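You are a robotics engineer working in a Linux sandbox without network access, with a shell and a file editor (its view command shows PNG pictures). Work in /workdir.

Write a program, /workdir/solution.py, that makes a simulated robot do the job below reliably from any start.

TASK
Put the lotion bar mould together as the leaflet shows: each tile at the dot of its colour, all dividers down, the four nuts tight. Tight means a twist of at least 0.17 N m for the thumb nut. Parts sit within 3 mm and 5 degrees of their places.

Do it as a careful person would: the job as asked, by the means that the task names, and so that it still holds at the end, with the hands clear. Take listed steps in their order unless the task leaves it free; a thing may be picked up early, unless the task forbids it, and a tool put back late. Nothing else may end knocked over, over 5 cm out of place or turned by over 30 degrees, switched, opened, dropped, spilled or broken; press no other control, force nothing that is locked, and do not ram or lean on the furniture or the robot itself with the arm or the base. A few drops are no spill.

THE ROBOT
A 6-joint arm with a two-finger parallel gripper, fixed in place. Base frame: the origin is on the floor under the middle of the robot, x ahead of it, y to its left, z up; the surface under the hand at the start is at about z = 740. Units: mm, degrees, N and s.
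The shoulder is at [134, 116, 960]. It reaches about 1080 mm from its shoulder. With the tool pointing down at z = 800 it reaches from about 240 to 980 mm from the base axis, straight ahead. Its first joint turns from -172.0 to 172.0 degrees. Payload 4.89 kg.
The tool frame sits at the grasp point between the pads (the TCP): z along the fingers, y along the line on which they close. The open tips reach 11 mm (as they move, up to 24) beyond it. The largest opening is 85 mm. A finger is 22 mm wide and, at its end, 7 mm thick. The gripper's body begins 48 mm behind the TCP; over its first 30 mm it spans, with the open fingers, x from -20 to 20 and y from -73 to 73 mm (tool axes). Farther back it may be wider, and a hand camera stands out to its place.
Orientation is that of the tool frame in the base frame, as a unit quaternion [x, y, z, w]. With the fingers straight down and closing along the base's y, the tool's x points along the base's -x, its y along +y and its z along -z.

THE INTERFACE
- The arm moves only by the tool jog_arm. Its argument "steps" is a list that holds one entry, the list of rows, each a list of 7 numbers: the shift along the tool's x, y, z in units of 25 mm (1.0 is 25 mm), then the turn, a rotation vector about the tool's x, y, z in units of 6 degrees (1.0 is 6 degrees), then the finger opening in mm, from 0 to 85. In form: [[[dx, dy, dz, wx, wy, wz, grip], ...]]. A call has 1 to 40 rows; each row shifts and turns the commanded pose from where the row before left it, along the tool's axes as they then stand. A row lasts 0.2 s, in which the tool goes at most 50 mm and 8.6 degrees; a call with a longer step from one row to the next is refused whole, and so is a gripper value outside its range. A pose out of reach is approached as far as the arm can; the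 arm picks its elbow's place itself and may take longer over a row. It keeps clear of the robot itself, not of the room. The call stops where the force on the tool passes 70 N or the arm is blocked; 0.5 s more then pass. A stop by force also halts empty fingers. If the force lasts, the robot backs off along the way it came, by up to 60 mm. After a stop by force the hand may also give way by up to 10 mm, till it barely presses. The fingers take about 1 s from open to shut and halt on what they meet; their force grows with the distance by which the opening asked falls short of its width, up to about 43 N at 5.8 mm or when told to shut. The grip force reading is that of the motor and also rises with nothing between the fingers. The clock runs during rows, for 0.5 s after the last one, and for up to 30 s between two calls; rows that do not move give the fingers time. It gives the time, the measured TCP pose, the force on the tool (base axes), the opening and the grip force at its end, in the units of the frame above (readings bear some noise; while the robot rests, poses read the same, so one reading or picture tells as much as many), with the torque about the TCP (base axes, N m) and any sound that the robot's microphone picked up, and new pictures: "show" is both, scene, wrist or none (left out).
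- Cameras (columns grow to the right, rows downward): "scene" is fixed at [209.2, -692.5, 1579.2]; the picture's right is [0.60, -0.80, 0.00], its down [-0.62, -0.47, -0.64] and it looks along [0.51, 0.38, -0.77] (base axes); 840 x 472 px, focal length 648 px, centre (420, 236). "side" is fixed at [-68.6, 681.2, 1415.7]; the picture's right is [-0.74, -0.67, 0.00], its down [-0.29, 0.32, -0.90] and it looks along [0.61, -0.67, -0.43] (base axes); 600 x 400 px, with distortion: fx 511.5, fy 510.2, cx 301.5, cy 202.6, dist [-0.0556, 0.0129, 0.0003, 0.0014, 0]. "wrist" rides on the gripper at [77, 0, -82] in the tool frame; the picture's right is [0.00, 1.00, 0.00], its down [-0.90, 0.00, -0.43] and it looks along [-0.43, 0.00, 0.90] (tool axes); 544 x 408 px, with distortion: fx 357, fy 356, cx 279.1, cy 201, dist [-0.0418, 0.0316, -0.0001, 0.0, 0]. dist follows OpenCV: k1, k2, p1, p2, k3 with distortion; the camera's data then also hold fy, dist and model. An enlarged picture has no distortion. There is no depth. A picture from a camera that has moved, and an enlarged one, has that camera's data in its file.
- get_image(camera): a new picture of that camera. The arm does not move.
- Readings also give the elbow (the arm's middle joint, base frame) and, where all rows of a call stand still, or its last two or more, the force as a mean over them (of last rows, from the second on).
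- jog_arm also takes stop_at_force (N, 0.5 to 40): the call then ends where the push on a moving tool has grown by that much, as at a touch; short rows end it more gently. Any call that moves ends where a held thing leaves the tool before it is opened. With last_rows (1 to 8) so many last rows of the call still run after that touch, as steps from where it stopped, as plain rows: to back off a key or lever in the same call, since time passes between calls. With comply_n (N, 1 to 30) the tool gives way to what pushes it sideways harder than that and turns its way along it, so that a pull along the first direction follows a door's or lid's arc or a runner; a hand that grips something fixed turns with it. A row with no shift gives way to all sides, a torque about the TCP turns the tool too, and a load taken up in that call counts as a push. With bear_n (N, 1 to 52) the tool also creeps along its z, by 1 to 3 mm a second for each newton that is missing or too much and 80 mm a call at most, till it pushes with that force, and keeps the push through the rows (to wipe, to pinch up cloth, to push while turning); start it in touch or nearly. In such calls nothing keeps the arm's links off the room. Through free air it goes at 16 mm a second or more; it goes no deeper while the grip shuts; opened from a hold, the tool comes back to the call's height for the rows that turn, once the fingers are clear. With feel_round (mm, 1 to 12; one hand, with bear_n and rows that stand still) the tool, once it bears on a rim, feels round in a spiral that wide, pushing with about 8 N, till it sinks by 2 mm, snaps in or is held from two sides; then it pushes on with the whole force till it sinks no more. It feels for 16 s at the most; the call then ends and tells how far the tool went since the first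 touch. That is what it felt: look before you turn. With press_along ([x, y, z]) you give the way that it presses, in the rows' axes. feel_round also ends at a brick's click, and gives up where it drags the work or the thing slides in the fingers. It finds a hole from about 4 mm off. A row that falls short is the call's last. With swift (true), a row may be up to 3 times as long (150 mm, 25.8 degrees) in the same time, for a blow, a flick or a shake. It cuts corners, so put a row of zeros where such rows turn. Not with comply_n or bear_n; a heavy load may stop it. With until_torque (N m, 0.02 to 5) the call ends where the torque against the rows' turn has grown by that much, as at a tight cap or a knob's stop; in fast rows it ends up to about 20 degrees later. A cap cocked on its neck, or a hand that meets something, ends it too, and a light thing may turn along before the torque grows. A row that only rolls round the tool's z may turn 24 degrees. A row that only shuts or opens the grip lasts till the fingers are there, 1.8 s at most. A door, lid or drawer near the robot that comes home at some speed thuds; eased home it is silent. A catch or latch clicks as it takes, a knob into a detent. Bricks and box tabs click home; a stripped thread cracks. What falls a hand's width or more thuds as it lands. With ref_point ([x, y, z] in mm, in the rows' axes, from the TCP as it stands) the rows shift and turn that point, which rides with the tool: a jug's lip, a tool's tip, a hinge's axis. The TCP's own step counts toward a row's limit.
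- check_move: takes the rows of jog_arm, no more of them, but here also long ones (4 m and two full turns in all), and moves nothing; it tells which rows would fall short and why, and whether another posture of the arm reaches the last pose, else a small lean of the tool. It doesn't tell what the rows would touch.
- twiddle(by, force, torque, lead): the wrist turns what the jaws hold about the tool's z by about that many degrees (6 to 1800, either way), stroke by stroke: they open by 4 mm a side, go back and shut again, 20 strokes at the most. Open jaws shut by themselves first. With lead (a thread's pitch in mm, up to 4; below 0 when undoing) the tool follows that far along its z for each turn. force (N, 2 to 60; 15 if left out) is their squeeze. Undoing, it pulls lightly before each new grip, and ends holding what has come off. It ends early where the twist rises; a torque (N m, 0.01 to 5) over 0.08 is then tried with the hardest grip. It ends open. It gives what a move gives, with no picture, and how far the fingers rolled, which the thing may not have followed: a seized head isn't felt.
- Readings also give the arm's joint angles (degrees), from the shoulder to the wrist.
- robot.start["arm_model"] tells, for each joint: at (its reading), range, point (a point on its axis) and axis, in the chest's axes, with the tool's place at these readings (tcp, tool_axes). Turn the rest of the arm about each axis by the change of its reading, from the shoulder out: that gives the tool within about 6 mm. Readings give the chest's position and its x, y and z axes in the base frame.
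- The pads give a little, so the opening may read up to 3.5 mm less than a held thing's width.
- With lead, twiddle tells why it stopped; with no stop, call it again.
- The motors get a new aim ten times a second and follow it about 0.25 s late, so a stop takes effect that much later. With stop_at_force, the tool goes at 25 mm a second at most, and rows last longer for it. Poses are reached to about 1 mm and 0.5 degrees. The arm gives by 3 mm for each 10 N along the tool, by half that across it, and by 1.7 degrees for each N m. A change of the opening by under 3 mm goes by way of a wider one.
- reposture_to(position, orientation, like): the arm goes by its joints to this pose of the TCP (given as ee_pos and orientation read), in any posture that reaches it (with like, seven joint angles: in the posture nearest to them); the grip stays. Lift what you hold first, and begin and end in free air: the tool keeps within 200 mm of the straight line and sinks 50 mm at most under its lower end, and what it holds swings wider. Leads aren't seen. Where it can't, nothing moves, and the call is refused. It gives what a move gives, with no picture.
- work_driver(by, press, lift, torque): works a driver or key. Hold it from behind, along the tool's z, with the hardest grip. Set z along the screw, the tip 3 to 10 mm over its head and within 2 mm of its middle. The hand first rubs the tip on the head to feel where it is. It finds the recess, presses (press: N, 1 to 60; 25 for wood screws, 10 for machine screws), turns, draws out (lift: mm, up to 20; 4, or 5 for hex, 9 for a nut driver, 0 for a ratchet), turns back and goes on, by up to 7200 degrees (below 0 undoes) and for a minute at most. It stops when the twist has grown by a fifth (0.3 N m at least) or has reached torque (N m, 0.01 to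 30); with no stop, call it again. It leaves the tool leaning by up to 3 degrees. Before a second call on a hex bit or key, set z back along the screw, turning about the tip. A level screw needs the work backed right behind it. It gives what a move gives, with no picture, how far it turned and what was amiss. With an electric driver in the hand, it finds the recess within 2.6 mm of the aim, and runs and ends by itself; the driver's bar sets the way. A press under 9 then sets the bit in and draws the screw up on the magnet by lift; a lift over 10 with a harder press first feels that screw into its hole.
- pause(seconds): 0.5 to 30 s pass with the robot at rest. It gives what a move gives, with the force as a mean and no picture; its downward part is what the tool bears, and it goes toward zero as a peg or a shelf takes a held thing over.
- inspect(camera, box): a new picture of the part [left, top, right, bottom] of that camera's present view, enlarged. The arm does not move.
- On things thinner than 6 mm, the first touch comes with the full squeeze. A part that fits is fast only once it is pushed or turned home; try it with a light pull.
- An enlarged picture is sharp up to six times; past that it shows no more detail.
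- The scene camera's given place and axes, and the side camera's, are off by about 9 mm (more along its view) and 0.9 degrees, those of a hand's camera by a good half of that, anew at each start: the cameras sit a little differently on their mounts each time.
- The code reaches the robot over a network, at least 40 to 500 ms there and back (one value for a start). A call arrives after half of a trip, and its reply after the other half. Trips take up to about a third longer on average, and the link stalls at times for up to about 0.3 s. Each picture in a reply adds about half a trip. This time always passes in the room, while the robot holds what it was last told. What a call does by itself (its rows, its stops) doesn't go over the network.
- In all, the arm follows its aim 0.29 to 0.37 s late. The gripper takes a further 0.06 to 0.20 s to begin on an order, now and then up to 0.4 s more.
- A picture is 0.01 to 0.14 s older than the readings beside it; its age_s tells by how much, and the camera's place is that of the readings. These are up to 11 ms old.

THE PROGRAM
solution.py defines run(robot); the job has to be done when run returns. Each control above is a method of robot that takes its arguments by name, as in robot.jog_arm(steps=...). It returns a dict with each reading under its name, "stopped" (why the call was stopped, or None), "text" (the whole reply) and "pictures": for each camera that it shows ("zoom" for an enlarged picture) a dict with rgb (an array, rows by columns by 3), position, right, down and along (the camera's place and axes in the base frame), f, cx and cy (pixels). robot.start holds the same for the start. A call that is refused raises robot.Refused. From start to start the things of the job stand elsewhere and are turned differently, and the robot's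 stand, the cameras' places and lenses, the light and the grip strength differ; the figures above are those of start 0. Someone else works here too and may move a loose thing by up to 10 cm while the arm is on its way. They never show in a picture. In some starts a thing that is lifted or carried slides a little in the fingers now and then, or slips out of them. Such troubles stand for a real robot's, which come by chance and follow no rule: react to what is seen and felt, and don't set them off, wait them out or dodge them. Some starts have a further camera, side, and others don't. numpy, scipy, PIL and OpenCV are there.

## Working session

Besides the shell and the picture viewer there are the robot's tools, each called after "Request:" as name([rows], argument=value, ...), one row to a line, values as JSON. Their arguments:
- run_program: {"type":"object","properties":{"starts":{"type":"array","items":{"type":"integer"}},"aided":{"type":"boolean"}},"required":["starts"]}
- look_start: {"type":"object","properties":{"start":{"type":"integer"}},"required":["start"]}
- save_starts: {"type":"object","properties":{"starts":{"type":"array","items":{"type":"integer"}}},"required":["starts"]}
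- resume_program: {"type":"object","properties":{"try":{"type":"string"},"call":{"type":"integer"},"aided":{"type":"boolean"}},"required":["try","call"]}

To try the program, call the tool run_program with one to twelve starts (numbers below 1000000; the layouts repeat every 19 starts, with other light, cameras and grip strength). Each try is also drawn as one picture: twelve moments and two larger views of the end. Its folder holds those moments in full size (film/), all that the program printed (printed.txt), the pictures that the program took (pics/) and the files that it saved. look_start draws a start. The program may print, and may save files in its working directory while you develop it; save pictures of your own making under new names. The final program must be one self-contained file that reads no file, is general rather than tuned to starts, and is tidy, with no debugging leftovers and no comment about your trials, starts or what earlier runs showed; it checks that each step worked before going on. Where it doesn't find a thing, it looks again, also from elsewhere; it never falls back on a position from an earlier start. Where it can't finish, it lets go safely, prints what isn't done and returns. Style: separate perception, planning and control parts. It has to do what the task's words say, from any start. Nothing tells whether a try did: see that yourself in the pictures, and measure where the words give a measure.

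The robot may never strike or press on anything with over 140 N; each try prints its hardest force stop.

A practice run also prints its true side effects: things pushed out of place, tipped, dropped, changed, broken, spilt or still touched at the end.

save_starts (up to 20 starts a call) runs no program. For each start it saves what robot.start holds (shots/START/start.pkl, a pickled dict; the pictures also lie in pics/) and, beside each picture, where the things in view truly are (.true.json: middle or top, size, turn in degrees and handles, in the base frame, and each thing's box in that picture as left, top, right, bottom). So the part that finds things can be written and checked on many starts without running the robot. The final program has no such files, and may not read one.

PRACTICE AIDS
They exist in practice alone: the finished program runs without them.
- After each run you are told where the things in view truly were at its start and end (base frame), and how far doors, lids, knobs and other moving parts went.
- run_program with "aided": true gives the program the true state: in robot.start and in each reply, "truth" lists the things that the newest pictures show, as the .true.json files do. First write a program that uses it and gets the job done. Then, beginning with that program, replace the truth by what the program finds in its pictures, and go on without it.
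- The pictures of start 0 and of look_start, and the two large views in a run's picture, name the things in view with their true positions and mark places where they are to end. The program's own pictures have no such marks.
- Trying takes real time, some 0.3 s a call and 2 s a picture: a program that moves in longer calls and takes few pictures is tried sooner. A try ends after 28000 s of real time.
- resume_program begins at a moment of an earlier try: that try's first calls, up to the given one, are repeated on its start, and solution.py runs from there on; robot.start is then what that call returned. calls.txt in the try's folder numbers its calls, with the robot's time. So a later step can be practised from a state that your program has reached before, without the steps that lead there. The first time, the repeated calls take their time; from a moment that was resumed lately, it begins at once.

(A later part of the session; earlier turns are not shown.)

Request:
run_program(starts=[57,58,59,60,61,62,63,64,65,66,67,68])

```text
start 57: the program ran to its end; ended at 2011 s after 630 calls; force stops 0; side effects: none; picture: runs/017_start57/film.png
truly, at the start (base frame, mm): mould base middle [683.0, -248.0, 766.0], turned -90.0 degrees; purple stamp tile middle [633.0, -453.0, 754.0], turned -90.0 degrees; yellow stamp tile middle [633.0, -528.0, 754.0], turned -90.0 degrees; blue stamp tile middle [633.0, -603.0, 754.0], turned -90.0 degrees; green stamp tile middle [708.0, -488.0, 754.0], turned -90.0 degrees; pink stamp tile middle [708.0, -568.0, 754.0], turned -90.0 degrees; grooved wall middle [723.0, -42.0, 765.0], turned 0.0 degrees; grooved wall middle [723.0, 23.0, 765.0], turned 0.0 degrees; divider plate middle [798.0, -433.0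, 772.0], turned -90.0 degrees; divider plate middle [798.0, -471.0, 772.0], turned -90.0 degrees; divider plate middle [798.0, -509.0, 772.0], turned -90.0 degrees; divider plate middle [798.0, -547.0, 772.0], turned -90.0 degrees; divider plate middle [798.0, -585.0, 772.0], turned -90.0 degrees; divider plate middle [798.0, -623.0, 772.0], turned -90.0 degrees; thumb nut middle [633.0, 102.0, 762.0], turned 180.0 degrees; thumb nut middle [693.0, 102.0, 762.0], turned 180.0 degrees
truly, at the end (base frame, mm): mould base middle [683.0, -248.0, 766.0], turned -90.0 degrees; purple stamp tile middle [683.0, -285.0, 753.0], turned -90.0 degrees; yellow stamp tile middle [683.0, -174.0, 753.0], turned -90.0 degrees; blue stamp tile middle [683.0, -322.0, 753.0], turned -89.0 degrees; green stamp tile middle [683.0, -248.0, 753.0], turned -90.0 degrees; pink stamp tile middle [683.0, -211.0, 753.0], turned -90.0 degrees; grooved wall middle [721.0, -248.0, 764.0], turned 90.0 degrees; grooved wall middle [644.0, -248.0, 764.0], turned -90.0 degrees; divider plate middle [682.0, -340.0, 771.0], turned -90.0 degrees; divider plate middle [682.0, -304.0, 771.0], turned -90.0 degrees; divider plate middle [683.0, -267.0, 771.0], turned -90.0 degrees; divider plate middle [681.0, -229.0, 771.0], turned 90.0 degrees; divider plate middle [683.0, -193.0, 771.0], turned -90.0 degrees; divider plate middle [681.0, -155.0, 771.0], turned -90.0 degrees; thumb nut middle [644.0, -357.0, 794.0], turned 163.0 degrees; thumb nut middle [722.0, -357.0, 794.0], turned 161.0 degrees
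While fitting the divider 4: a move ended early: stopped in row 13: the held thing left the tool; the commanded pose is now the measured one.
While fitting the nut 1: a move ended early: stopped in row 8: the held thing left the tool; the commanded pose is now the measured one.
The mould is assembled.

start 58: the program ran to its end; ended at 1921 s after 563 calls; force stops 0; side effects: none; picture: runs/017_start58/film.png
truly, at the start (base frame, mm): mould base middle [583.0, -298.0, 766.0], turned -90.0 degrees; purple stamp tile middle [533.0, -503.0, 754.0], turned -90.0 degrees; yellow stamp tile middle [533.0, -578.0, 754.0], turned -90.0 degrees; blue stamp tile middle [533.0, -653.0, 754.0], turned -90.0 degrees; green stamp tile middle [608.0, -538.0, 754.0], turned -90.0 degrees; pink stamp tile middle [608.0, -618.0, 754.0], turned -90.0 degrees; grooved wall middle [623.0, -92.0, 765.0], turned 0.0 degrees; grooved wall middle [623.0, -27.0, 765.0], turned 0.0 degrees; divider plate middle [698.0, -483.0, 772.0], turned -90.0 degrees; divider plate middle [698.0, -521.0, 772.0], turned -90.0 degrees; divider plate middle [698.0, -559.0, 772.0], turned -90.0 degrees; divider plate middle [698.0, -597.0, 772.0], turned -90.0 degrees; divider plate middle [698.0, -635.0, 772.0], turned -90.0 degrees; divider plate middle [698.0, -673.0, 772.0], turned -90.0 degrees; thumb nut middle [345.0, -143.0, 753.0], turned -159.0 degrees; thumb nut middle [593.0, 52.0, 762.0], turned 180.0 degrees
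truly, at the end (base frame, mm): mould base middle [583.0, -298.0, 766.0], turned -90.0 degrees; purple stamp tile middle [583.0, -334.0, 753.0], turned -90.0 degrees; yellow stamp tile middle [583.0, -223.0, 753.0], turned -90.0 degrees; blue stamp tile middle [583.0, -372.0, 753.0], turned -90.0 degrees; green stamp tile middle [583.0, -297.0, 753.0], turned -90.0 degrees; pink stamp tile middle [583.0, -260.0, 753.0], turned -90.0 degrees; grooved wall middle [621.0, -297.0, 764.0], turned 90.0 degrees; grooved wall middle [544.0, -297.0, 764.0], turned -90.0 degrees; divider plate middle [582.0, -390.0, 771.0], turned -90.0 degrees; divider plate middle [582.0, -353.0, 771.0], turned -90.0 degrees; divider plate middle [583.0, -316.0, 771.0], turned -90.0 degrees; divider plate middle [583.0, -279.0, 771.0], turned -90.0 degrees; divider plate middle [582.0, -241.0, 771.0], turned -90.0 degrees; divider plate middle [584.0, -205.0, 771.0], turned -90.0 degrees; thumb nut middle [544.0, -407.0, 794.0], turned 138.0 degrees; thumb nut middle [622.0, -188.0, 794.0], turned 176.0 degrees
The mould is assembled.

start 59: the program ran to its end; ended at 2066 s after 601 calls; force stops 0; side effects: none; picture: runs/017_start59/film.png
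truly, at the start (base frame, mm): mould base middle [583.0, -198.0, 766.0], turned -90.0 degrees; purple stamp tile middle [533.0, -403.0, 754.0], turned -90.0 degrees; yellow stamp tile middle [533.0, -478.0, 754.0], turned -90.0 degrees; blue stamp tile middle [533.0, -553.0, 754.0], turned -90.0 degrees; green stamp tile middle [608.0, -438.0, 754.0], turned -90.0 degrees; pink stamp tile middle [608.0, -518.0, 754.0], turned -90.0 degrees; grooved wall middle [616.0, 0.0, 765.0], turned 1.0 degrees; grooved wall middle [615.0, 65.0, 765.0], turned 1.0 degrees; divider plate middle [698.0, -383.0, 772.0], turned -90.0 degrees; divider plate middle [698.0, -421.0, 772.0], turned -90.0 degrees; divider plate middle [698.0, -459.0, 772.0], turned -90.0 degrees; divider plate middle [698.0, -497.0, 772.0], turned -90.0 degrees; divider plate middle [698.0, -535.0, 772.0], turned -90.0 degrees; divider plate middle [698.0, -573.0, 772.0], turned -90.0 degrees; thumb nut middle [524.0, 142.0, 762.0], turned -179.0 degrees; thumb nut middle [584.0, 143.0, 762.0], turned -179.0 degrees
truly, at the end (base frame, mm): mould base middle [583.0, -198.0, 766.0], turned -90.0 degrees; purple stamp tile middle [582.0, -235.0, 753.0], turned -90.0 degrees; yellow stamp tile middle [583.0, -123.0, 753.0], turned -90.0 degrees; blue stamp tile middle [583.0, -272.0, 753.0], turned -90.0 degrees; green stamp tile middle [582.0, -198.0, 753.0], turned -91.0 degrees; pink stamp tile middle [583.0, -161.0, 753.0], turned -91.0 degrees; grooved wall middle [621.0, -198.0, 764.0], turned 90.0 degrees; grooved wall middle [544.0, -197.0, 764.0], turned -90.0 degrees; divider plate middle [583.0, -290.0, 771.0], turned -91.0 degrees; divider plate middle [584.0, -253.0, 771.0], turned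 -91.0 degrees; divider plate middle [583.0, -216.0, 771.0], turned -91.0 degrees; divider plate middle [583.0, -179.0, 771.0], turned -91.0 degrees; divider plate middle [582.0, -142.0, 771.0], turned -91.0 degrees; divider plate middle [582.0, -105.0, 771.0], turned -91.0 degrees; thumb nut middle [543.0, -307.0, 794.0], turned 73.0 degrees; thumb nut middle [622.0, -89.0, 794.0], turned 161.0 degrees
While fitting the yellow tile: a move ended early: stopped in row 29: the held thing left the tool; the commanded pose is now the measured one.
The mould is assembled.

start 60: the program ran to its end; ended at 1847 s after 557 calls; force stops 0; side effects: none; picture: runs/017_start60/film.png
truly, at the start (base frame, mm): mould base middle [683.0, -198.0, 766.0], turned -90.0 degrees; purple stamp tile middle [629.0, -421.0, 754.0], turned -91.0 degrees; yellow stamp tile middle [628.0, -496.0, 754.0], turned -91.0 degrees; blue stamp tile middle [627.0, -571.0, 754.0], turned -91.0 degrees; green stamp tile middle [703.0, -457.0, 754.0], turned -91.0 degrees; pink stamp tile middle [709.0, -581.0, 754.0], turned -78.0 degrees; grooved wall middle [817.0, -169.0, 756.0], turned 90.0 degrees; grooved wall middle [723.0, 78.0, 765.0], turned 2.0 degrees; divider plate middle [794.0, -403.0, 772.0], turned -91.0 degrees; divider plate middle [793.0, -441.0, 772.0], turned -91.0 degrees; divider plate middle [793.0, -479.0, 772.0], turned -91.0 degrees; divider plate middle [792.0, -517.0, 772.0], turned -91.0 degrees; divider plate middle [792.0, -555.0, 772.0], turned -91.0 degrees; divider plate middle [791.0, -593.0, 772.0], turned -91.0 degrees; thumb nut middle [631.0, 154.0, 762.0], turned -178.0 degrees; thumb nut middle [691.0, 156.0, 762.0],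 turned -178.0 degrees
truly, at the end (base frame, mm): mould base middle [682.0, -198.0, 766.0], turned -90.0 degrees; purple stamp tile middle [682.0, -235.0, 753.0], turned -90.0 degrees; yellow stamp tile middle [682.0, -124.0, 753.0], turned -90.0 degrees; blue stamp tile middle [683.0, -272.0, 753.0], turned -90.0 degrees; green stamp tile middle [683.0, -199.0, 753.0], turned -90.0 degrees; pink stamp tile middle [683.0, -161.0, 753.0], turned -90.0 degrees; grooved wall middle [720.0, -199.0, 764.0], turned 90.0 degrees; grooved wall middle [644.0, -199.0, 764.0], turned -90.0 degrees; divider plate middle [682.0, -291.0, 771.0], turned -90.0 degrees; divider plate middle [681.0, -254.0, 771.0], turned -90.0 degrees; divider plate middle [682.0, -217.0, 771.0], turned -90.0 degrees; divider plate middle [682.0, -180.0, 771.0], turned -90.0 degrees; divider plate middle [682.0, -143.0, 771.0], turned -90.0 degrees; divider plate middle [681.0, -106.0, 771.0], turned -90.0 degrees; thumb nut middle [643.0, -307.0, 794.0], turned 162.0 degrees; thumb nut middle [721.0, -307.0, 794.0], turned 103.0 degrees
The mould is assembled.

start 61: the program ran to its end; ended at 1766 s after 565 calls; force stops 0; side effects: none; picture: runs/017_start61/film.png
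truly, at the start (base frame, mm): mould base middle [583.0, -298.0, 766.0], turned -90.0 degrees; purple stamp tile middle [535.0, -504.0, 754.0], turned -92.0 degrees; yellow stamp tile middle [533.0, -579.0, 754.0], turned -92.0 degrees; blue stamp tile middle [531.0, -654.0, 754.0], turned -92.0 degrees; green stamp tile middle [609.0, -541.0, 754.0], turned -92.0 degrees; pink stamp tile middle [649.0, -717.0, 751.0], turned 101.0 degrees; grooved wall middle [623.0, -92.0, 765.0], turned 0.0 degrees; grooved wall middle [623.0, -27.0, 765.0], turned 0.0 degrees; divider plate middle [701.0, -489.0, 772.0], turned -92.0 degrees; divider plate middle [700.0, -527.0, 772.0], turned -92.0 degrees; divider plate middle [699.0, -565.0, 772.0], turned -92.0 degrees; divider plate middle [698.0, -603.0, 772.0], turned -92.0 degrees; divider plate middle [697.0, -641.0, 772.0], turned -92.0 degrees; divider plate middle [696.0, -679.0, 772.0], turned -92.0 degrees; thumb nut middle [436.0, -22.0, 753.0], turned 94.0 degrees; thumb nut middle [593.0, 52.0, 762.0], turned 180.0 degrees
truly, at the end (base frame, mm): mould base middle [583.0, -298.0, 766.0], turned -90.0 degrees; purple stamp tile middle [583.0, -335.0, 753.0], turned -90.0 degrees; yellow stamp tile middle [583.0, -223.0, 753.0], turned -90.0 degrees; blue stamp tile middle [583.0, -372.0, 753.0], turned -90.0 degrees; green stamp tile middle [583.0, -298.0, 753.0], turned -90.0 degrees; pink stamp tile middle [583.0, -261.0, 753.0], turned 89.0 degrees; grooved wall middle [620.0, -298.0, 764.0], turned 90.0 degrees; grooved wall middle [544.0, -298.0, 764.0], turned -90.0 degrees; divider plate middle [582.0, -390.0, 771.0], turned -90.0 degrees; divider plate middle [582.0, -353.0, 771.0], turned -90.0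 degrees; divider plate middle [582.0, -316.0, 771.0], turned -90.0 degrees; divider plate middle [581.0, -280.0, 771.0], turned -90.0 degrees; divider plate middle [581.0, -242.0, 771.0], turned -90.0 degrees; divider plate middle [582.0, -205.0, 771.0], turned -90.0 degrees; thumb nut middle [544.0, -407.0, 794.0], turned 16.0 degrees; thumb nut middle [622.0, -407.0, 794.0], turned 84.0 degrees
The mould is assembled.

start 62: the program ran to its end; ended at 1895 s after 597 calls; force stops 0; side effects: none; picture: runs/017_start62/film.png
truly, at the start (base frame, mm): mould base middle [583.0, -198.0, 766.0], turned -90.0 degrees; purple stamp tile middle [517.0, -452.0, 754.0], turned -83.0 degrees; yellow stamp tile middle [527.0, -527.0, 754.0], turned -83.0 degrees; blue stamp tile middle [537.0, -601.0, 754.0], turned -83.0 degrees; green stamp tile middle [596.0, -477.0, 754.0], turned -83.0 degrees; pink stamp tile middle [606.0, -557.0, 754.0], turned -83.0 degrees; grooved wall middle [713.0, -185.0, 756.0], turned 83.0 degrees; grooved wall middle [775.0, 204.0, 750.0], turned 114.0 degrees; divider plate middle [678.0, -411.0, 772.0], turned -83.0 degrees; divider plate middle [683.0, -449.0, 772.0], turned -83.0 degrees; divider plate middle [688.0, -487.0, 772.0], turned -83.0 degrees; divider plate middle [693.0, -524.0, 772.0], turned -83.0 degrees; divider plate middle [698.0, -562.0, 772.0], turned -83.0 degrees; divider plate middle [703.0, -600.0, 772.0], turned -83.0 degrees; thumb nut middle [521.0, 151.0, 762.0], turned -180.0 degrees; thumb nut middle [581.0, 151.0, 762.0], turned -180.0 degrees
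truly, at the end (base frame, mm): mould base middle [581.0, -198.0, 766.0], turned -90.0 degrees; purple stamp tile middle [582.0, -235.0, 753.0], turned -90.0 degrees; yellow stamp tile middle [581.0, -124.0, 753.0], turned -90.0 degrees; blue stamp tile middle [582.0, -272.0, 753.0], turned -89.0 degrees; green stamp tile middle [581.0, -198.0, 753.0], turned -90.0 degrees; pink stamp tile middle [582.0, -161.0, 753.0], turned -89.0 degrees; grooved wall middle [619.0, -198.0, 764.0], turned 90.0 degrees; grooved wall middle [543.0, -199.0, 764.0], turned -89.0 degrees; divider plate middle [582.0, -291.0, 771.0], turned -89.0 degrees; divider plate middle [582.0, -254.0, 771.0], turned -89.0 degrees; divider plate middle [581.0, -217.0, 771.0], turned -89.0 degrees; divider plate middle [581.0, -179.0, 771.0], turned -89.0 degrees; divider plate middle [580.0, -143.0, 771.0], turned -89.0 degrees; divider plate middle [580.0, -106.0, 771.0], turned -89.0 degrees; thumb nut middle [620.0, -89.0, 794.0], turned 165.0 degrees; thumb nut middle [621.0, -307.0, 794.0], turned 165.0 degrees
The mould is assembled.

start 63: the program ran to its end; ended at 1859 s after 578 calls; force stops 0; side effects: none; picture: runs/017_start63/film.png
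truly, at the start (base frame, mm): mould base middle [683.0, -198.0, 766.0], turned -90.0 degrees; purple stamp tile middle [632.0, -427.0, 754.0], turned -91.0 degrees; yellow stamp tile middle [630.0, -502.0, 754.0], turned -91.0 degrees; blue stamp tile middle [628.0, -577.0, 754.0], turned -91.0 degrees; green stamp tile middle [706.0, -464.0, 754.0], turned -91.0 degrees; pink stamp tile middle [704.0, -544.0, 754.0], turned -91.0 degrees; grooved wall middle [811.0, -127.0, 762.0], turned -86.0 degrees; grooved wall middle [723.0, 73.0, 765.0], turned 0.0 degrees; divider plate middle [797.0, -411.0, 772.0], turned -91.0 degrees; divider plate middle [796.0, -449.0, 772.0], turned -91.0 degrees; divider plate middle [795.0, -487.0, 772.0], turned -91.0 degrees; divider plate middle [794.0, -525.0, 772.0], turned -91.0 degrees; divider plate middle [793.0, -563.0, 772.0], turned -91.0 degrees; divider plate middle [792.0, -601.0, 772.0], turned -91.0 degrees; thumb nut middle [633.0, 152.0, 762.0], turned -180.0 degrees; thumb nut middle [693.0, 152.0, 762.0], turned -180.0 degrees
truly, at the end (base frame, mm): mould base middle [682.0, -197.0, 766.0], turned -90.0 degrees; purple stamp tile middle [682.0, -234.0, 753.0], turned -90.0 degrees; yellow stamp tile middle [682.0, -123.0, 753.0], turned -89.0 degrees; blue stamp tile middle [682.0, -271.0, 753.0], turned -90.0 degrees; green stamp tile middle [682.0, -197.0, 753.0], turned -90.0 degrees; pink stamp tile middle [682.0, -160.0, 753.0], turned -89.0 degrees; grooved wall middle [720.0, -197.0, 764.0], turned 90.0 degrees; grooved wall middle [644.0, -198.0, 764.0], turned -90.0 degrees; divider plate middle [682.0, -290.0, 771.0], turned -90.0 degrees; divider plate middle [682.0, -253.0, 771.0], turned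 -90.0 degrees; divider plate middle [681.0, -216.0, 771.0], turned -90.0 degrees; divider plate middle [682.0, -179.0, 771.0], turned -90.0 degrees; divider plate middle [681.0, -142.0, 771.0], turned -89.0 degrees; divider plate middle [682.0, -105.0, 771.0], turned -89.0 degrees; thumb nut middle [643.0, -306.0, 794.0], turned 159.0 degrees; thumb nut middle [721.0, -306.0, 794.0], turned 161.0 degrees
While fitting the yellow tile: a move ended early: stopped in row 14: the held thing left the tool; the commanded pose is now the measured one.
The mould is assembled.

start 64: the program ran to its end; ended at 1860 s after 598 calls; force stops 0; side effects: none; picture: runs/017_start64/film.png
truly, at the start (base frame, mm): mould base middle [583.0, -198.0, 766.0], turned -90.0 degrees; purple stamp tile middle [523.0, -424.0, 754.0], turned -89.0 degrees; yellow stamp tile middle [524.0, -499.0, 754.0], turned -89.0 degrees; blue stamp tile middle [525.0, -574.0, 754.0], turned -89.0 degrees; green stamp tile middle [599.0, -458.0, 754.0], turned -89.0 degrees; pink stamp tile middle [604.0, -608.0, 754.0], turned -125.0 degrees; grooved wall middle [623.0, 8.0, 765.0], turned 0.0 degrees; grooved wall middle [623.0, 73.0, 765.0], turned 0.0 degrees; divider plate middle [688.0, -402.0, 772.0], turned -89.0 degrees; divider plate middle [689.0, -440.0, 772.0], turned -89.0 degrees; divider plate middle [689.0, -478.0, 772.0], turned -89.0 degrees; divider plate middle [690.0, -516.0, 772.0], turned -89.0 degrees; divider plate middle [690.0, -554.0, 772.0], turned -89.0 degrees; divider plate middle [690.0, -592.0, 772.0], turned -89.0 degrees; thumb nut middle [533.0, 152.0, 762.0], turned 180.0 degrees; thumb nut middle [593.0, 152.0, 762.0], turned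 180.0 degrees
truly, at the end (base frame, mm): mould base middle [583.0, -198.0, 766.0], turned -90.0 degrees; purple stamp tile middle [583.0, -235.0, 753.0], turned -90.0 degrees; yellow stamp tile middle [583.0, -124.0, 753.0], turned -89.0 degrees; blue stamp tile middle [582.0, -272.0, 753.0], turned -90.0 degrees; green stamp tile middle [583.0, -198.0, 753.0], turned -89.0 degrees; pink stamp tile middle [583.0, -161.0, 753.0], turned -89.0 degrees; grooved wall middle [621.0, -197.0, 764.0], turned 90.0 degrees; grooved wall middle [544.0, -199.0, 764.0], turned -90.0 degrees; divider plate middle [583.0, -290.0, 771.0], turned -89.0 degrees; divider plate middle [582.0, -253.0, 771.0], turned -89.0 degrees; divider plate middle [582.0, -216.0, 771.0], turned -89.0 degrees; divider plate middle [582.0, -179.0, 771.0], turned -89.0 degrees; divider plate middle [581.0, -143.0, 771.0], turned -89.0 degrees; divider plate middle [582.0, -106.0, 771.0], turned -89.0 degrees; thumb nut middle [544.0, -307.0, 794.0], turned 73.0 degrees; thumb nut middle [622.0, -307.0, 794.0], turned 158.0 degrees
While fitting the blue tile: it is no longer where it was seen.
The mould is assembled.

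start 65: the program ran to its end; ended at 1907 s after 562 calls; force stops 0; side effects: none; picture: runs/017_start65/film.png
truly, at the start (base frame, mm): mould base middle [583.0, -98.0, 766.0], turned -90.0 degrees; purple stamp tile middle [526.0, -303.0, 754.0], turned -91.0 degrees; yellow stamp tile middle [525.0, -378.0, 754.0], turned -91.0 degrees; blue stamp tile middle [524.0, -453.0, 754.0], turned -91.0 degrees; green stamp tile middle [601.0, -339.0, 754.0], turned -91.0 degrees; pink stamp tile middle [604.0, -446.0, 754.0], turned -65.0 degrees; grooved wall middle [620.0, 98.0, 765.0], turned 3.0 degrees; grooved wall middle [757.0, 170.0, 765.0], turned 176.0 degrees; divider plate middle [692.0, -285.0, 772.0], turned -91.0 degrees; divider plate middle [691.0, -323.0, 772.0], turned -91.0 degrees; divider plate middle [690.0, -361.0, 772.0], turned -91.0 degrees; divider plate middle [690.0, -399.0, 772.0], turned -91.0 degrees; divider plate middle [689.0, -437.0, 772.0], turned -91.0 degrees; divider plate middle [689.0, -475.0, 772.0], turned -91.0 degrees; thumb nut middle [417.0, 177.0, 753.0], turned 125.0 degrees; thumb nut middle [583.0, 240.0, 762.0], turned -177.0 degrees
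truly, at the end (base frame, mm): mould base middle [583.0, -98.0, 766.0], turned -90.0 degrees; purple stamp tile middle [582.0, -135.0, 753.0], turned -90.0 degrees; yellow stamp tile middle [583.0, -24.0, 753.0], turned -90.0 degrees; blue stamp tile middle [583.0, -172.0, 753.0], turned -89.0 degrees; green stamp tile middle [583.0, -98.0, 753.0], turned -90.0 degrees; pink stamp tile middle [583.0, -61.0, 753.0], turned -90.0 degrees; grooved wall middle [621.0, -98.0, 764.0], turned 90.0 degrees; grooved wall middle [544.0, -98.0, 764.0], turned -90.0 degrees; divider plate middle [583.0, -190.0, 771.0], turned -90.0 degrees; divider plate middle [583.0, -153.0, 771.0], turned -90.0 degrees; divider plate middle [583.0, -117.0, 771.0], turned -90.0 degrees; divider plate middle [583.0, -79.0, 771.0], turned -90.0 degrees; divider plate middle [583.0, -42.0, 771.0], turned -90.0 degrees; divider plate middle [582.0, -6.0, 771.0], turned -90.0 degrees; thumb nut middle [544.0, -207.0, 794.0], turned 103.0 degrees; thumb nut middle [622.0, 11.0, 794.0], turned 149.0 degrees
The mould is assembled.

start 66: the program ran to its end; ended at 1834 s after 576 calls; force stops 0; side effects: none; picture: runs/017_start66/film.png
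truly, at the start (base frame, mm): mould base middle [583.0, -198.0, 766.0], turned -90.0 degrees; purple stamp tile middle [528.0, -389.0, 754.0], turned -95.0 degrees; yellow stamp tile middle [522.0, -464.0, 754.0], turned -95.0 degrees; blue stamp tile middle [516.0, -539.0, 754.0], turned -95.0 degrees; green stamp tile middle [600.0, -430.0, 754.0], turned -95.0 degrees; pink stamp tile middle [589.0, -575.0, 754.0], turned -164.0 degrees; grooved wall middle [623.0, 8.0, 765.0], turned 0.0 degrees; grooved wall middle [623.0, 73.0, 765.0], turned 0.0 degrees; divider plate middle [694.0, -383.0, 772.0], turned -95.0 degrees; divider plate middle [691.0, -420.0, 772.0], turned -95.0 degrees; divider plate middle [688.0, -458.0, 772.0], turned -95.0 degrees; divider plate middle [685.0, -496.0, 772.0], turned -95.0 degrees; divider plate middle [682.0, -534.0, 772.0], turned -95.0 degrees; divider plate middle [679.0, -572.0, 772.0], turned -95.0 degrees; thumb nut middle [533.0, 152.0, 762.0], turned 180.0 degrees; thumb nut middle [593.0, 152.0, 762.0], turned 180.0 degrees
truly, at the end (base frame, mm): mould base middle [582.0, -196.0, 766.0], turned -90.0 degrees; purple stamp tile middle [582.0, -234.0, 753.0], turned -90.0 degrees; yellow stamp tile middle [582.0, -123.0, 753.0], turned -90.0 degrees; blue stamp tile middle [582.0, -270.0, 753.0], turned -90.0 degrees; green stamp tile middle [582.0, -197.0, 753.0], turned -90.0 degrees; pink stamp tile middle [582.0, -160.0, 753.0], turned 91.0 degrees; grooved wall middle [620.0, -196.0, 764.0], turned 90.0 degrees; grooved wall middle [543.0, -197.0, 764.0], turned -90.0 degrees; divider plate middle [583.0, -289.0, 771.0], turned -89.0 degrees; divider plate middle [581.0, -252.0, 771.0], turned -90.0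 degrees; divider plate middle [582.0, -215.0, 771.0], turned -90.0 degrees; divider plate middle [583.0, -179.0, 771.0], turned -89.0 degrees; divider plate middle [581.0, -142.0, 771.0], turned -89.0 degrees; divider plate middle [581.0, -104.0, 771.0], turned -89.0 degrees; thumb nut middle [621.0, -88.0, 794.0], turned 160.0 degrees; thumb nut middle [621.0, -306.0, 794.0], turned 162.0 degrees
The mould is assembled.

start 67: the program ran to its end; ended at 1812 s after 597 calls; force stops 0; side effects: none; picture: runs/017_start67/film.png
truly, at the start (base frame, mm): mould base middle [583.0, -198.0, 766.0], turned -90.0 degrees; purple stamp tile middle [518.0, -421.0, 754.0], turned -85.0 degrees; yellow stamp tile middle [524.0, -496.0, 754.0], turned -85.0 degrees; blue stamp tile middle [530.0, -571.0, 754.0], turned -85.0 degrees; green stamp tile middle [595.0, -450.0, 754.0], turned -85.0 degrees; pink stamp tile middle [607.0, -594.0, 754.0], turned -153.0 degrees; grooved wall middle [623.0, 8.0, 765.0], turned 0.0 degrees; grooved wall middle [623.0, 73.0, 765.0], turned 0.0 degrees; divider plate middle [680.0, -387.0, 772.0], turned -85.0 degrees; divider plate middle [683.0, -425.0, 772.0], turned -85.0 degrees; divider plate middle [687.0, -463.0, 772.0], turned -85.0 degrees; divider plate middle [690.0, -501.0, 772.0], turned -85.0 degrees; divider plate middle [693.0, -539.0, 772.0], turned -85.0 degrees; divider plate middle [697.0, -577.0, 772.0], turned -85.0 degrees; thumb nut middle [380.0, 6.0, 753.0], turned 78.0 degrees; thumb nut middle [593.0, 152.0, 762.0], turned 180.0 degrees
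truly, at the end (base frame, mm): mould base middle [582.0, -198.0, 766.0], turned -90.0 degrees; purple stamp tile middle [581.0, -235.0, 753.0], turned -90.0 degrees; yellow stamp tile middle [582.0, -124.0, 753.0], turned -89.0 degrees; blue stamp tile middle [582.0, -272.0, 753.0], turned -90.0 degrees; green stamp tile middle [582.0, -198.0, 753.0], turned -89.0 degrees; pink stamp tile middle [582.0, -161.0, 753.0], turned 90.0 degrees; grooved wall middle [620.0, -197.0, 764.0], turned 90.0 degrees; grooved wall middle [543.0, -199.0, 764.0], turned -90.0 degrees; divider plate middle [581.0, -290.0, 771.0], turned -89.0 degrees; divider plate middle [582.0, -254.0, 771.0], turned -89.0 degrees; divider plate middle [581.0, -216.0, 771.0], turned -89.0 degrees; divider plate middle [583.0, -180.0, 771.0], turned -89.0 degrees; divider plate middle [582.0, -142.0, 771.0], turned -89.0 degrees; divider plate middle [583.0, -105.0, 771.0], turned -89.0 degrees; thumb nut middle [543.0, -89.0, 794.0], turned 89.0 degrees; thumb nut middle [543.0, -307.0, 794.0], turned 71.0 degrees
While fitting the nut 1: it does not come free.
The mould is assembled.

start 68: the program ran to its end; ended at 1735 s after 552 calls; force stops 0; side effects: none; picture: runs/017_start68/film.png
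truly, at the start (base frame, mm): mould base middle [583.0, -198.0, 766.0], turned -90.0 degrees; purple stamp tile middle [538.0, -417.0, 754.0], turned -89.0 degrees; yellow stamp tile middle [539.0, -492.0, 754.0], turned -89.0 degrees; blue stamp tile middle [540.0, -567.0, 754.0], turned -89.0 degrees; green stamp tile middle [613.0, -451.0, 754.0], turned -89.0 degrees; pink stamp tile middle [614.0, -531.0, 754.0], turned -89.0 degrees; grooved wall middle [617.0, 12.0, 765.0], turned -3.0 degrees; grooved wall middle [620.0, 77.0, 765.0], turned -3.0 degrees; divider plate middle [703.0, -394.0, 772.0], turned -89.0 degrees; divider plate middle [703.0, -432.0, 772.0], turned -89.0 degrees; divider plate middle [704.0, -470.0, 772.0], turned -89.0 degrees; divider plate middle [704.0, -508.0, 772.0], turned -89.0 degrees; divider plate middle [705.0, -546.0, 772.0], turned -89.0 degrees; divider plate middle [705.0, -584.0, 772.0], turned -89.0 degrees; thumb nut middle [534.0, 160.0, 762.0], turned 177.0 degrees; thumb nut middle [594.0, 157.0, 762.0], turned 177.0 degrees
truly, at the end (base frame, mm): mould base middle [583.0, -198.0, 766.0], turned -90.0 degrees; purple stamp tile middle [583.0, -235.0, 753.0], turned -90.0 degrees; yellow stamp tile middle [583.0, -124.0, 753.0], turned -90.0 degrees; blue stamp tile middle [583.0, -272.0, 753.0], turned -90.0 degrees; green stamp tile middle [583.0, -198.0, 753.0], turned -90.0 degrees; pink stamp tile middle [583.0, -161.0, 753.0], turned -90.0 degrees; grooved wall middle [621.0, -199.0, 764.0], turned 90.0 degrees; grooved wall middle [545.0, -199.0, 764.0], turned -90.0 degrees; divider plate middle [583.0, -291.0, 771.0], turned -89.0 degrees; divider plate middle [583.0, -254.0, 771.0], turned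 -90.0 degrees; divider plate middle [582.0, -217.0, 771.0], turned -90.0 degrees; divider plate middle [583.0, -180.0, 771.0], turned -90.0 degrees; divider plate middle [583.0, -143.0, 771.0], turned -90.0 degrees; divider plate middle [583.0, -106.0, 771.0], turned -90.0 degrees; thumb nut middle [622.0, -89.0, 794.0], turned 154.0 degrees; thumb nut middle [544.0, -307.0, 794.0], turned 65.0 degrees
The mould is assembled.
```

```bash
cd /workdir/runs; ls 017_start57 | grep -v '^p[0-9]' ; ls 017_start57/film; for d in 017_*; do echo "== $d"; grep -c . $d/log.txt; grep twiddle $d/log.txt | cut -c1-260; done | head -90
```

```text
calls.txt
film
film.png
log.txt
pics
printed.txt
solution.py
00_0s.png
01_44s.png
02_139s.png
03_208s.png
04_294s.png
05_409s.png
06_634s.png
07_884s.png
08_1090s.png
09_1334s.png
10_1765s.png
11_2011s.png
== 017_start57
797
    twiddle [ 644.3 -357.6  824.3] w 36.5 t 1199.4 ['fingers rolled: 1090.0', 'strokes: 7']
    twiddle [ 643.9 -357.5  822. ] w 36.5 t 1265.1 ['fingers rolled: 900.0', 'strokes: 6']
    twiddle [ 643.7 -357.7  825.1] w 36.5 t 1302.1 ['fingers rolled: 180.0', 'strokes: 4', 'stopped: the twist at the wrist rose to the torque asked for']
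    twiddle [ 722.6 -357.4  824. ] w 36.5 t 1439.6 ['fingers rolled: 1090.0', 'strokes: 7']
    twiddle [ 722.3 -357.4  821.8] w 36.5 t 1503.1 ['fingers rolled: 900.0', 'strokes: 6']
    twiddle [ 722.7 -357.5  824.4] w 35.1 t 1540.7 ['fingers rolled: 180.0', 'strokes: 4', 'stopped: the twist at the wrist rose to the torque asked for']
    twiddle [ 722.4 -139.4  821.4] w 36.5 t 1661.5 ['fingers rolled: 1070.0', 'strokes: 7']
    twiddle [ 722.  -139.4  820.9] w 36.7 t 1726.9 ['fingers rolled: 900.0', 'strokes: 6']
    twiddle [ 722.2 -139.5  825.3] w 35.2 t 1764.4 ['fingers rolled: 206.0', 'strokes: 4', 'stopped: the twist at the wrist rose to the torque asked for']
    twiddle [ 644.1 -140.2  824.1] w 36.8 t 1882.2 ['fingers rolled: 1080.0', 'strokes: 7']
    twiddle [ 644.3 -139.7  821.8] w 36.8 t 1947.1 ['fingers rolled: 900.0', 'strokes: 6']
    twiddle [ 644.2 -139.8  824.2] w 36.4 t 1984.8 ['fingers rolled: 206.0', 'strokes: 4', 'stopped: it turns too hard, or the strokes slip, at about 0.23 N m']
== 017_start58
717
    twiddle [ 544.  -406.2  826.1] w 36.3 t 1093.2 ['fingers rolled: 1010.0', 'strokes: 7']
    twiddle [ 543.8 -406.1  822.2] w 36.8 t 1160.0 ['fingers rolled: 900.0', 'strokes: 6']
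    twiddle [ 543.7 -406.4  824.3] w 36.0 t 1198.2 ['fingers rolled: 263.0', 'strokes: 4', 'stopped: the twist at the wrist rose to the torque asked for']
    twiddle [ 621.3 -405.9  825.7] w 35.4 t 1327.9 ['fingers rolled: 1010.0', 'strokes: 7']
    twiddle [ 621.2 -406.3  822.2] w 36.5 t 1393.8 ['fingers rolled: 900.0', 'strokes: 6']
    twiddle [ 621.6 -406.4  824. ] w 36.3 t 1431.7 ['fingers rolled: 257.0', 'strokes: 4', 'stopped: the twist at the wrist rose to the torque asked for']
    twiddle [ 621.4 -187.7  823.4] w 35.7 t 1553.1 ['fingers rolled: 1080.0', 'strokes: 7']
    twiddle [ 621.1 -187.6  821.2] w 36.8 t 1619.2 ['fingers rolled: 900.0', 'strokes: 6']
    twiddle [ 621.5 -188.   823.5] w 36.2 t 1655.9 ['fingers rolled: 206.0', 'strokes: 4', 'stopped: the twist at the wrist rose to the torque asked for']
    twiddle [ 543.  -187.7  824. ] w 35.7 t 1782.0 ['fingers rolled: 1090.0', 'strokes: 7']
    twiddle [ 543.6 -187.8  822.1] w 35.7 t 1845.8 ['fingers rolled: 900.0', 'strokes: 6']
    twiddle [ 543.8 -187.7  824.1] w 36.0 t 1891.0 ['fingers rolled: 181.0', 'strokes: 5', 'stopped: the twist at the wrist rose to the torque asked for']
== 017_start59
759
    twiddle [ 545.1 -307.   823.5] w 35.6 t 1215.0 ['fingers rolled: 1010.0', 'strokes: 7']
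    twiddle [ 544.2 -306.8  821.9] w 36.2 t 1279.2 ['fingers rolled: 900.0', 'strokes: 6']
    twiddle [ 544.2 -307.1  823.4] w 35.2 t 1316.5 ['fingers rolled: 253.0', 'strokes: 4', 'stopped: the twist at the wrist rose to the torque asked for']
    twiddle [ 622.4 -307.9  820.9] w 37.2 t 1472.4 ['fingers rolled: 1070.0', 'strokes: 7']
    twiddle [ 622.5 -306.9  820.5] w 35.9 t 1536.5 ['fingers rolled: 900.0', 'strokes: 6']
    twiddle [ 622.4 -307.8  824.3] w 35.1 t 1572.8 ['fingers rolled: 202.0', 'strokes: 4', 'stopped: the twist at the wrist rose to the torque asked for']
    twiddle [623.6 -89.2 824.5] w 36.2 t 1707.7 ['fingers rolled: 1070.0', 'strokes: 7']
    twiddle [622.3 -89.  821.5] w 35.8 t 1771.9 ['fingers rolled: 900.0', 'strokes: 6']
    twiddle [622.5 -89.3 823.6] w 35.3 t 1808.6 ['fingers rolled: 202.0', 'strokes: 4', 'stopped: the twist at the wrist rose to the torque asked for']
    twiddle [544.4 -89.  823.6] w 35.5 t 1932.7 ['fingers rolled: 1080.0', 'strokes: 7']
    twiddle [545.5 -89.3 821.7] w 35.5 t 1996.9 ['fingers rolled: 900.0', 'strokes: 6']
    twiddle [544.4 -88.6 824.1] w 35.2 t 2033.3 ['fingers rolled: 201.0', 'strokes: 4', 'stopped: the twist at the wrist rose to the torque asked for']
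== 017_start60
705
    twiddle [ 643.6 -306.7  825.4] w 35.2 t 1057.6 ['fingers rolled: 1090.0', 'strokes: 7']
    twiddle [ 642.8 -306.5  821.8] w 36.4 t 1121.7 ['fingers rolled: 900.0', 'strokes: 6']
    twiddle [ 642.7 -306.8  823.2] w 35.1 t 1156.7 ['fingers rolled: 182.0', 'strokes: 4', 'stopped: the twist at the wrist rose to the torque asked for']
    twiddle [ 720.9 -307.2  824.8] w 36.2 t 1281.3 ['fingers rolled: 1090.0', 'strokes: 7']
    twiddle [ 720.2 -307.3  822. ] w 36.2 t 1344.9 ['fingers rolled: 900.0', 'strokes: 6']
    twiddle [ 720.7 -306.9  823.4] w 35.0 t 1381.7 ['fingers rolled: 236.0', 'strokes: 4', 'stopped: the twist at the wrist rose to the torque asked for']
    twiddle [720.5 -88.6 823.6] w 35.5 t 1502.9 ['fingers rolled: 1070.0', 'strokes: 7']
    twiddle [721.  -88.8 822.2] w 35.3 t 1566.2 ['fingers rolled: 900.0', 'strokes: 6']
    twiddle [720.9 -88.6 823.3] w 35.3 t 1601.8 ['fingers rolled: 204.0', 'strokes: 4', 'stopped: the twist at the wrist rose to the torque asked for']
    twiddle [642.4 -88.4 823.7] w 36.6 t 1718.5 ['fingers rolled: 1070.0', 'strokes: 7']
    twiddle [643.4 -88.2 821.9] w 36.6 t 1781.8 ['fingers rolled: 900.0', 'strokes: 6']
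    twiddle [642.2 -88.9 823.5] w 35.2 t 1817.1 ['fingers rolled: 204.0', 'strokes: 4', 'stopped: the twist at the wrist rose to the torque asked for']
== 017_start61
714
    twiddle [ 544.6 -407.5  825.4] w 36.7 t 988.9 ['fingers rolled: 1010.0', 'strokes: 7']
    twiddle [ 545.  -407.8  823.3] w 36.7 t 1051.4 ['fingers rolled: 900.0', 'strokes: 6']
    twiddle [ 545.5 -408.2  823.3] w 35.9 t 1086.8 ['fingers rolled: 256.0', 'strokes: 4', 'stopped: the twist at the wrist rose to the torque asked for']
    twiddle [ 623.2 -407.2  825.4] w 36.4 t 1202.7 ['fingers rolled: 1010.0', 'strokes: 7']
    twiddle [ 622.7 -407.6  821.7] w 36.6 t 1265.4 ['fingers rolled: 900.0', 'strokes: 6']
    twiddle [ 623.3 -407.8  823.9] w 35.8 t 1309.7 ['fingers rolled: 256.0', 'strokes: 5', 'stopped: the twist at the wrist rose to the torque asked for']
    twiddle [ 622.2 -189.1  824.3] w 35.8 t 1419.3 ['fingers rolled: 1080.0', 'strokes: 7']
    twiddle [ 623.  -189.1  822.3] w 36.5 t 1481.4 ['fingers rolled: 900.0', 'strokes: 6']
    twiddle [ 623.2 -189.4  824.6] w 36.0 t 1523.9 ['fingers rolled: 204.0', 'strokes: 5', 'stopped: the twist at the wrist rose to the torque asked for']
    twiddle [ 545.3 -189.7  824. ] w 35.5 t 1639.6 ['fingers rolled: 1090.0', 'strokes: 7']
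    twiddle [ 544.9 -189.2  820.8] w 35.5 t 1703.0 ['fingers rolled: 900.0', 'strokes: 6']
    twiddle [ 545.2 -189.6  824.2] w 36.1 t 1737.8 ['fingers rolled: 188.0', 'strokes: 4', 'stopped: the twist at the wrist rose to the torque asked for']
== 017_start62
751
    twiddle [ 542.2 -307.   824.3] w 36.8 t 1067.1 ['fingers rolled: 1010.0', 'strokes: 7']
    twiddle [ 542.9 -307.4  821.4] w 36.0 t 1132.0 ['fingers rolled: 900.0', 'strokes: 6']
    twiddle [ 542.6 -307.6  824.9] w 36.0 t 1170.7 ['fingers rolled: 284.0', 'strokes: 4', 'stopped: it turns too hard, or the strokes slip, at about 0.24 N m']
    twiddle [ 620.2 -306.8  824.2] w 36.6 t 1297.0 ['fingers rolled: 1090.0', 'strokes: 7']
    twiddle [ 620.2 -306.4  821. ] w 35.9 t 1361.9 ['fingers rolled: 900.0', 'strokes: 6']
    twiddle [ 619.8 -306.6  824.9] w 36.3 t 1399.1 ['fingers rolled: 181.0', 'strokes: 4', 'stopped: it turns too hard, or the strokes slip, at about 0.22 N m']
    twiddle [618.7 -88.7 823.7] w 36.8 t 1515.4 ['fingers rolled: 1070.0', 'strokes: 7']
    twiddle [618.8 -88.6 821.7] w 36.8 t 1580.2 ['fingers rolled: 900.0', 'strokes: 6']
    twiddle [619.1 -89.  824.6] w 36.4 t 1617.4 ['fingers rolled: 207.0', 'strokes: 4', 'stopped: it turns too hard, or the strokes slip, at about 0.22 N m']
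    twiddle [540.1 -89.4 824.2] w 36.8 t 1729.8 ['fingers rolled: 1080.0', 'strokes: 7']
    twiddle [540.5 -89.4 821.8] w 36.8 t 1794.7 ['fingers rolled: 900.0', 'strokes: 6']
    twiddle [540.5 -89.1 830.4] w 35.8 t 1868.7 ['fingers rolled: 381.0', 'strokes: 7', 'stopped: it turns too hard, or the strokes slip, at about 0.22 N m']
== 017_start63
735
    twiddle [ 642.4 -306.2  824. ] w 36.9 t 1073.6 ['fingers rolled: 1090.0', 'strokes: 7']
    twiddle [ 643.  -306.5  820.2] w 36.0 t 1137.8 ['fingers rolled: 900.0', 'strokes: 6']
    twiddle [ 642.8 -306.1  823.5] w 35.8 t 1172.6 ['fingers rolled: 181.0', 'strokes: 4', 'stopped: the twist at the wrist rose to the torque asked for']
    twiddle [ 720.8 -306.1  822.8] w 36.1 t 1297.7 ['fingers rolled: 1090.0', 'strokes: 7']
```

View /workdir/runs/017_start66/film.png

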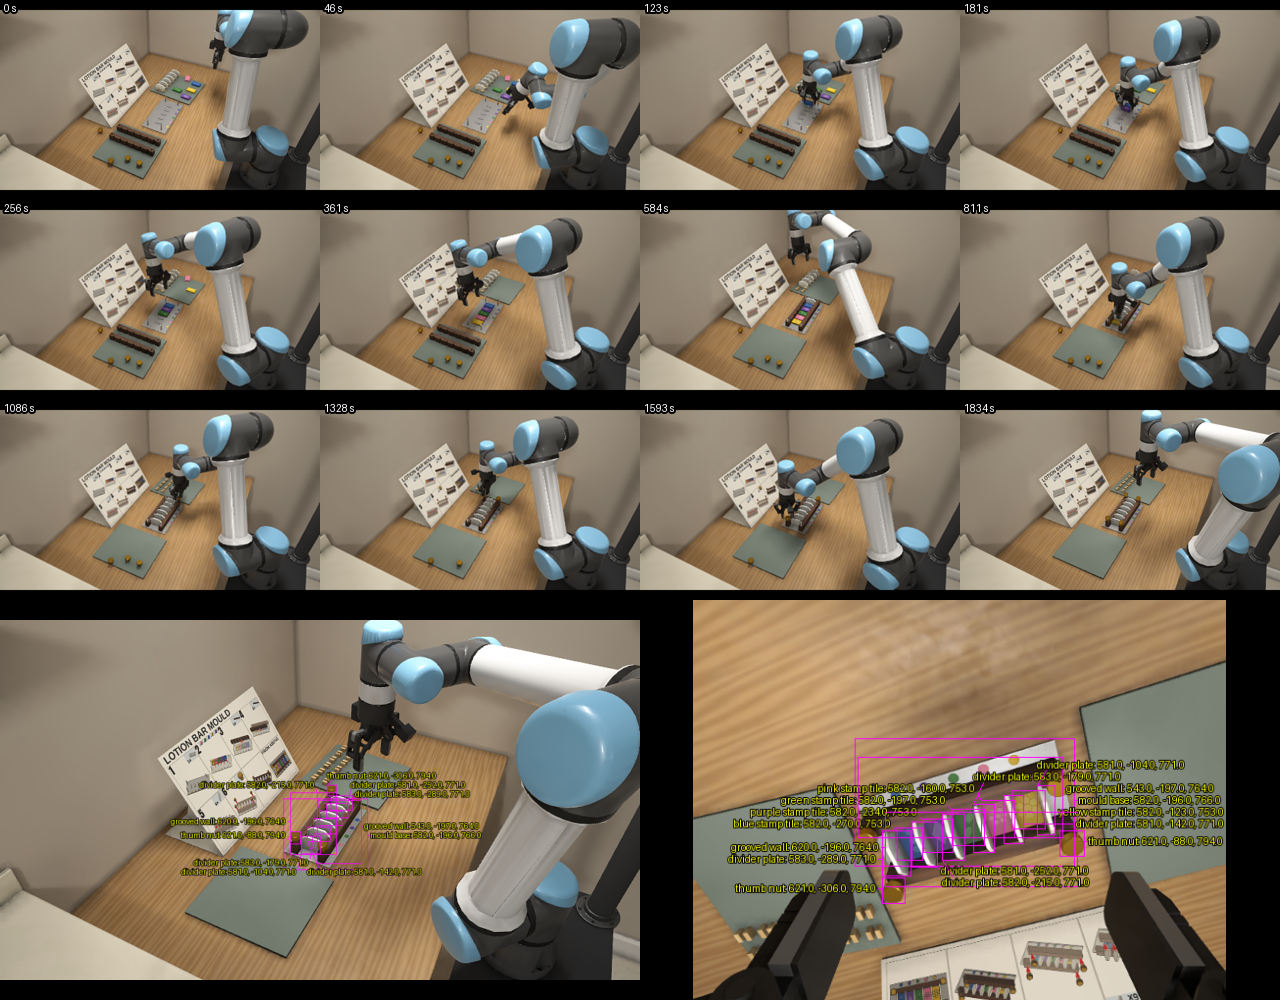

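```bash
cd /workdir/runs; for d in 017_*; do echo "== $d $(grep twiddle $d/log.txt | grep stopped | sed -E 's/.*rose to the torque.*/0.25/; s/.*at about ([0-9.]+).*/\1/' | tr '\n' ' ') $(tail -n1 $d/log.txt)"; done; grep -n -A3 -B12 "check yellow tile" 017_start66/log.txt | cut -c1-200 | head -40; ls /workdir; ls /workdir/runs | head -40; grep -n -i -E "sound" 017_*/log.txt | cut -c1-330
```

```text
== 017_start57 0.25 0.25 0.25 0.23  wall time 2615 cpu 246
== 017_start58 0.25 0.25 0.25 0.25  wall time 2431 cpu 192
== 017_start59 0.25 0.25 0.25 0.25  wall time 2567 cpu 192
== 017_start60 0.25 0.25 0.25 0.25  wall time 2372 cpu 184
== 017_start61 0.25 0.25 0.25 0.25  wall time 2320 cpu 177
== 017_start62 0.24 0.22 0.22 0.22  wall time 2502 cpu 209
== 017_start63 0.25 0.25 0.25 0.25  wall time 2453 cpu 214
== 017_start64 0.25 0.25 0.25 0.25  wall time 2461 cpu 205
== 017_start65 0.25 0.25 0.25 0.25  wall time 2423 cpu 189
== 017_start66 0.25 0.25 0.25 0.25  wall time 2465 cpu 199
== 017_start67 0.25 0.25 0.25 0.25  wall time 2394 cpu 200
== 017_start68 0.25 0.25 0.25 0.25  wall time 2339 cpu 191
218-  track 1 0 [0.38 0.09] 0 [0. 0.]
219-    jog 5 [ 584.5 -122.7  778.3] err [-0.1  0.1 -0.8] 0.4 F [0.4, 0.6, -0.5] w 54.0 t 342.7 {'stop_at_force': 6}  
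220-    jog 3 [ 584.5 -122.7  778.3] err [-0.2  0.2 -0.3] 0.3 F [0.0, 0.2, 0.1] w 54.0 t 344.1   
221-    jog 7 [ 584.4 -122.6  765.3] err [-0.4 -0.5  4.7] 0.1 F [0.6, -1.2, 1.2] w 54.0 t 346.3 {'stop_at_force': 6} stopped in row 7: the force on the tool changed by as much as was asked; the comman
222-  left -0.28 [-0.47 -0.36]
223-    jog 2 [ 584.4 -122.6  770. ] err [-0.4 -0.5  0. ] 0.1 F [0.2, -0.5, -0.6] w 60.5 t 347.7   
224-    jog 11 [ 584.4 -123.1  820. ] err [ 0.8 -0.2  0.4] 0.1 F [0.2, -0.5, 0.5] w 60.5 t 350.7 {'stop_at_force': 20}  
225-    jog 20 [ 509.7 -107.7  876.9] err [-0.7  0.6 -0.3] 0.4 F [0.6, 0.2, 0.1] w 85.3 t 355.7   
226-    p043 bias [1.49 0.33 0.04]
227-    jog 15 [ 617.2 -130.4  894.8] err [ 1.4  0.3 -0.6] 0.2 F [0.0, -0.3, -0.2] w 85.3 t 359.8   
228-    p044 bias [ 1.11  0.53 -0.4 ]
229-  track 10 0 [-0.17  0.04] 0.0 [0.25 0.59]
230:  check yellow tile [-0.41  0.01  0.45] [ 0.37 -0.05  0.36] 0.95
231-== looking the mould over 0
232-    jog 15 [ 448.3 -151.4  929. ] err [-1.6  1.1 -0.5] 0.2 F [0.1, -0.1, -0.3] w 85.3 t 364.7   
233-    p045 bias [ 1.72  0.34 -0.02]
234-    jog 15 [ 609.4 -205.8  977.9] err [-0.5  0.3  0.2] 0.2 F [0.2, -0.2, 1.0] w 85.3 t 368.9   
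235-    p046 bias [ 1.22  0.37 -0.1 ]
236-  track 10 0 [-0.24 -0.02] -0.02 [0.72 0.39]
237-  check blue tile [0.41 0.45 0.5 ] [0.09 0.2  0.1 ] 0.9
238-  check purple tile [-0.19 -0.05  0.61] [-0.12  0.14  0.24] 0.91
239-  check green tile [ 0.36 -0.06  0.61] [-0.03  0.18 -0.07] 0.88
240-  check pink tile [-0.44  0.26  0.66] [-0.42  0.05 -0.22] 0.86
241:  check yellow tile [-0.61 -0.11  0.69] [-0.44  0.14  0.17] 0.97
242-== fitting the far wall 0
243-    jog 15 [478.8   6.7 947.1] err [0.  0.4 0.2] 0.1 F [-0.3, 0.0, -0.4] w 85.3 t 374.2   
244-    p047 bias [ 1.5   0.5  -0.21]
dev
pics
runs
shots
solution.py
start0
002_start0
003_start14
004_start14
005_start0
006_start19
006_start20
006_start21
006_start22
006_start23
006_start24
006_start25
006_start26
006_start27
006_start28
007_start29
007_start30
007_start31
007_start32
007_start33
007_start34
007_start35
007_start36
007_start37
008_start0
009_start0
010_start0
011_start0
012_start0
013_start24
014_start39
015_start40
015_start41
015_start42
015_start43
015_start44
015_start46
015_start50
015_start52
015_start53
015_start54
```

```bash
cd /workdir/dev; ls -la ../pics | head; ls ../runs/002_start0 ../runs/002_start0/pics | head -60; python3 - <<'E'
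import cv2,numpy as np
a=cv2.imread('/workdir/runs/017_start66/p044.png'); b=cv2.imread('/workdir/runs/017_start57/p044.png')
cv2.imwrite('/tmp/m1.png',np.hstack([cv2.resize(x,(816,612),interpolation=cv2.INTER_CUBIC) for x in (a,b)]))
E
```

```text
total 8
drwxr-xr-x 2 agent agent 4096 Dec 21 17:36 .
drwxr-xr-x 7 agent agent 4096 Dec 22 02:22 ..
../runs/002_start0:
calls.txt
film
film.png
leaf_scene.json
leaf_scene.png
leaf_scene0.json
leaf_scene0.png
leaf_scene1.json
leaf_scene1.png
leaf_scene2.json
leaf_scene2.png
leaf_scene3.json
leaf_scene3.png
pics
printed.txt
solution.py
w0.json
w0.png
w1.json
w1.png
w1z.json
w1z.png
w1z2.json
w1z2.png
w2.json
w2.png
w3.json
w3.png
w3z.json
w3z.png
w4.json
w4.png

../runs/002_start0/pics:
000_scene.json
000_scene.png
000_side.json
000_side.png
000_wrist.json
000_wrist.png
001_zoom.json
001_zoom.png
002_zoom.json
002_zoom.png
003_zoom.json
003_zoom.png
004_zoom.json
004_zoom.png
005_zoom.json
005_zoom.png
009_wrist.json
009_wrist.png
011_wrist.json
011_wrist.png
012_zoom.json
012_zoom.png
013_zoom.json
013_zoom.png
016_wrist.json
```

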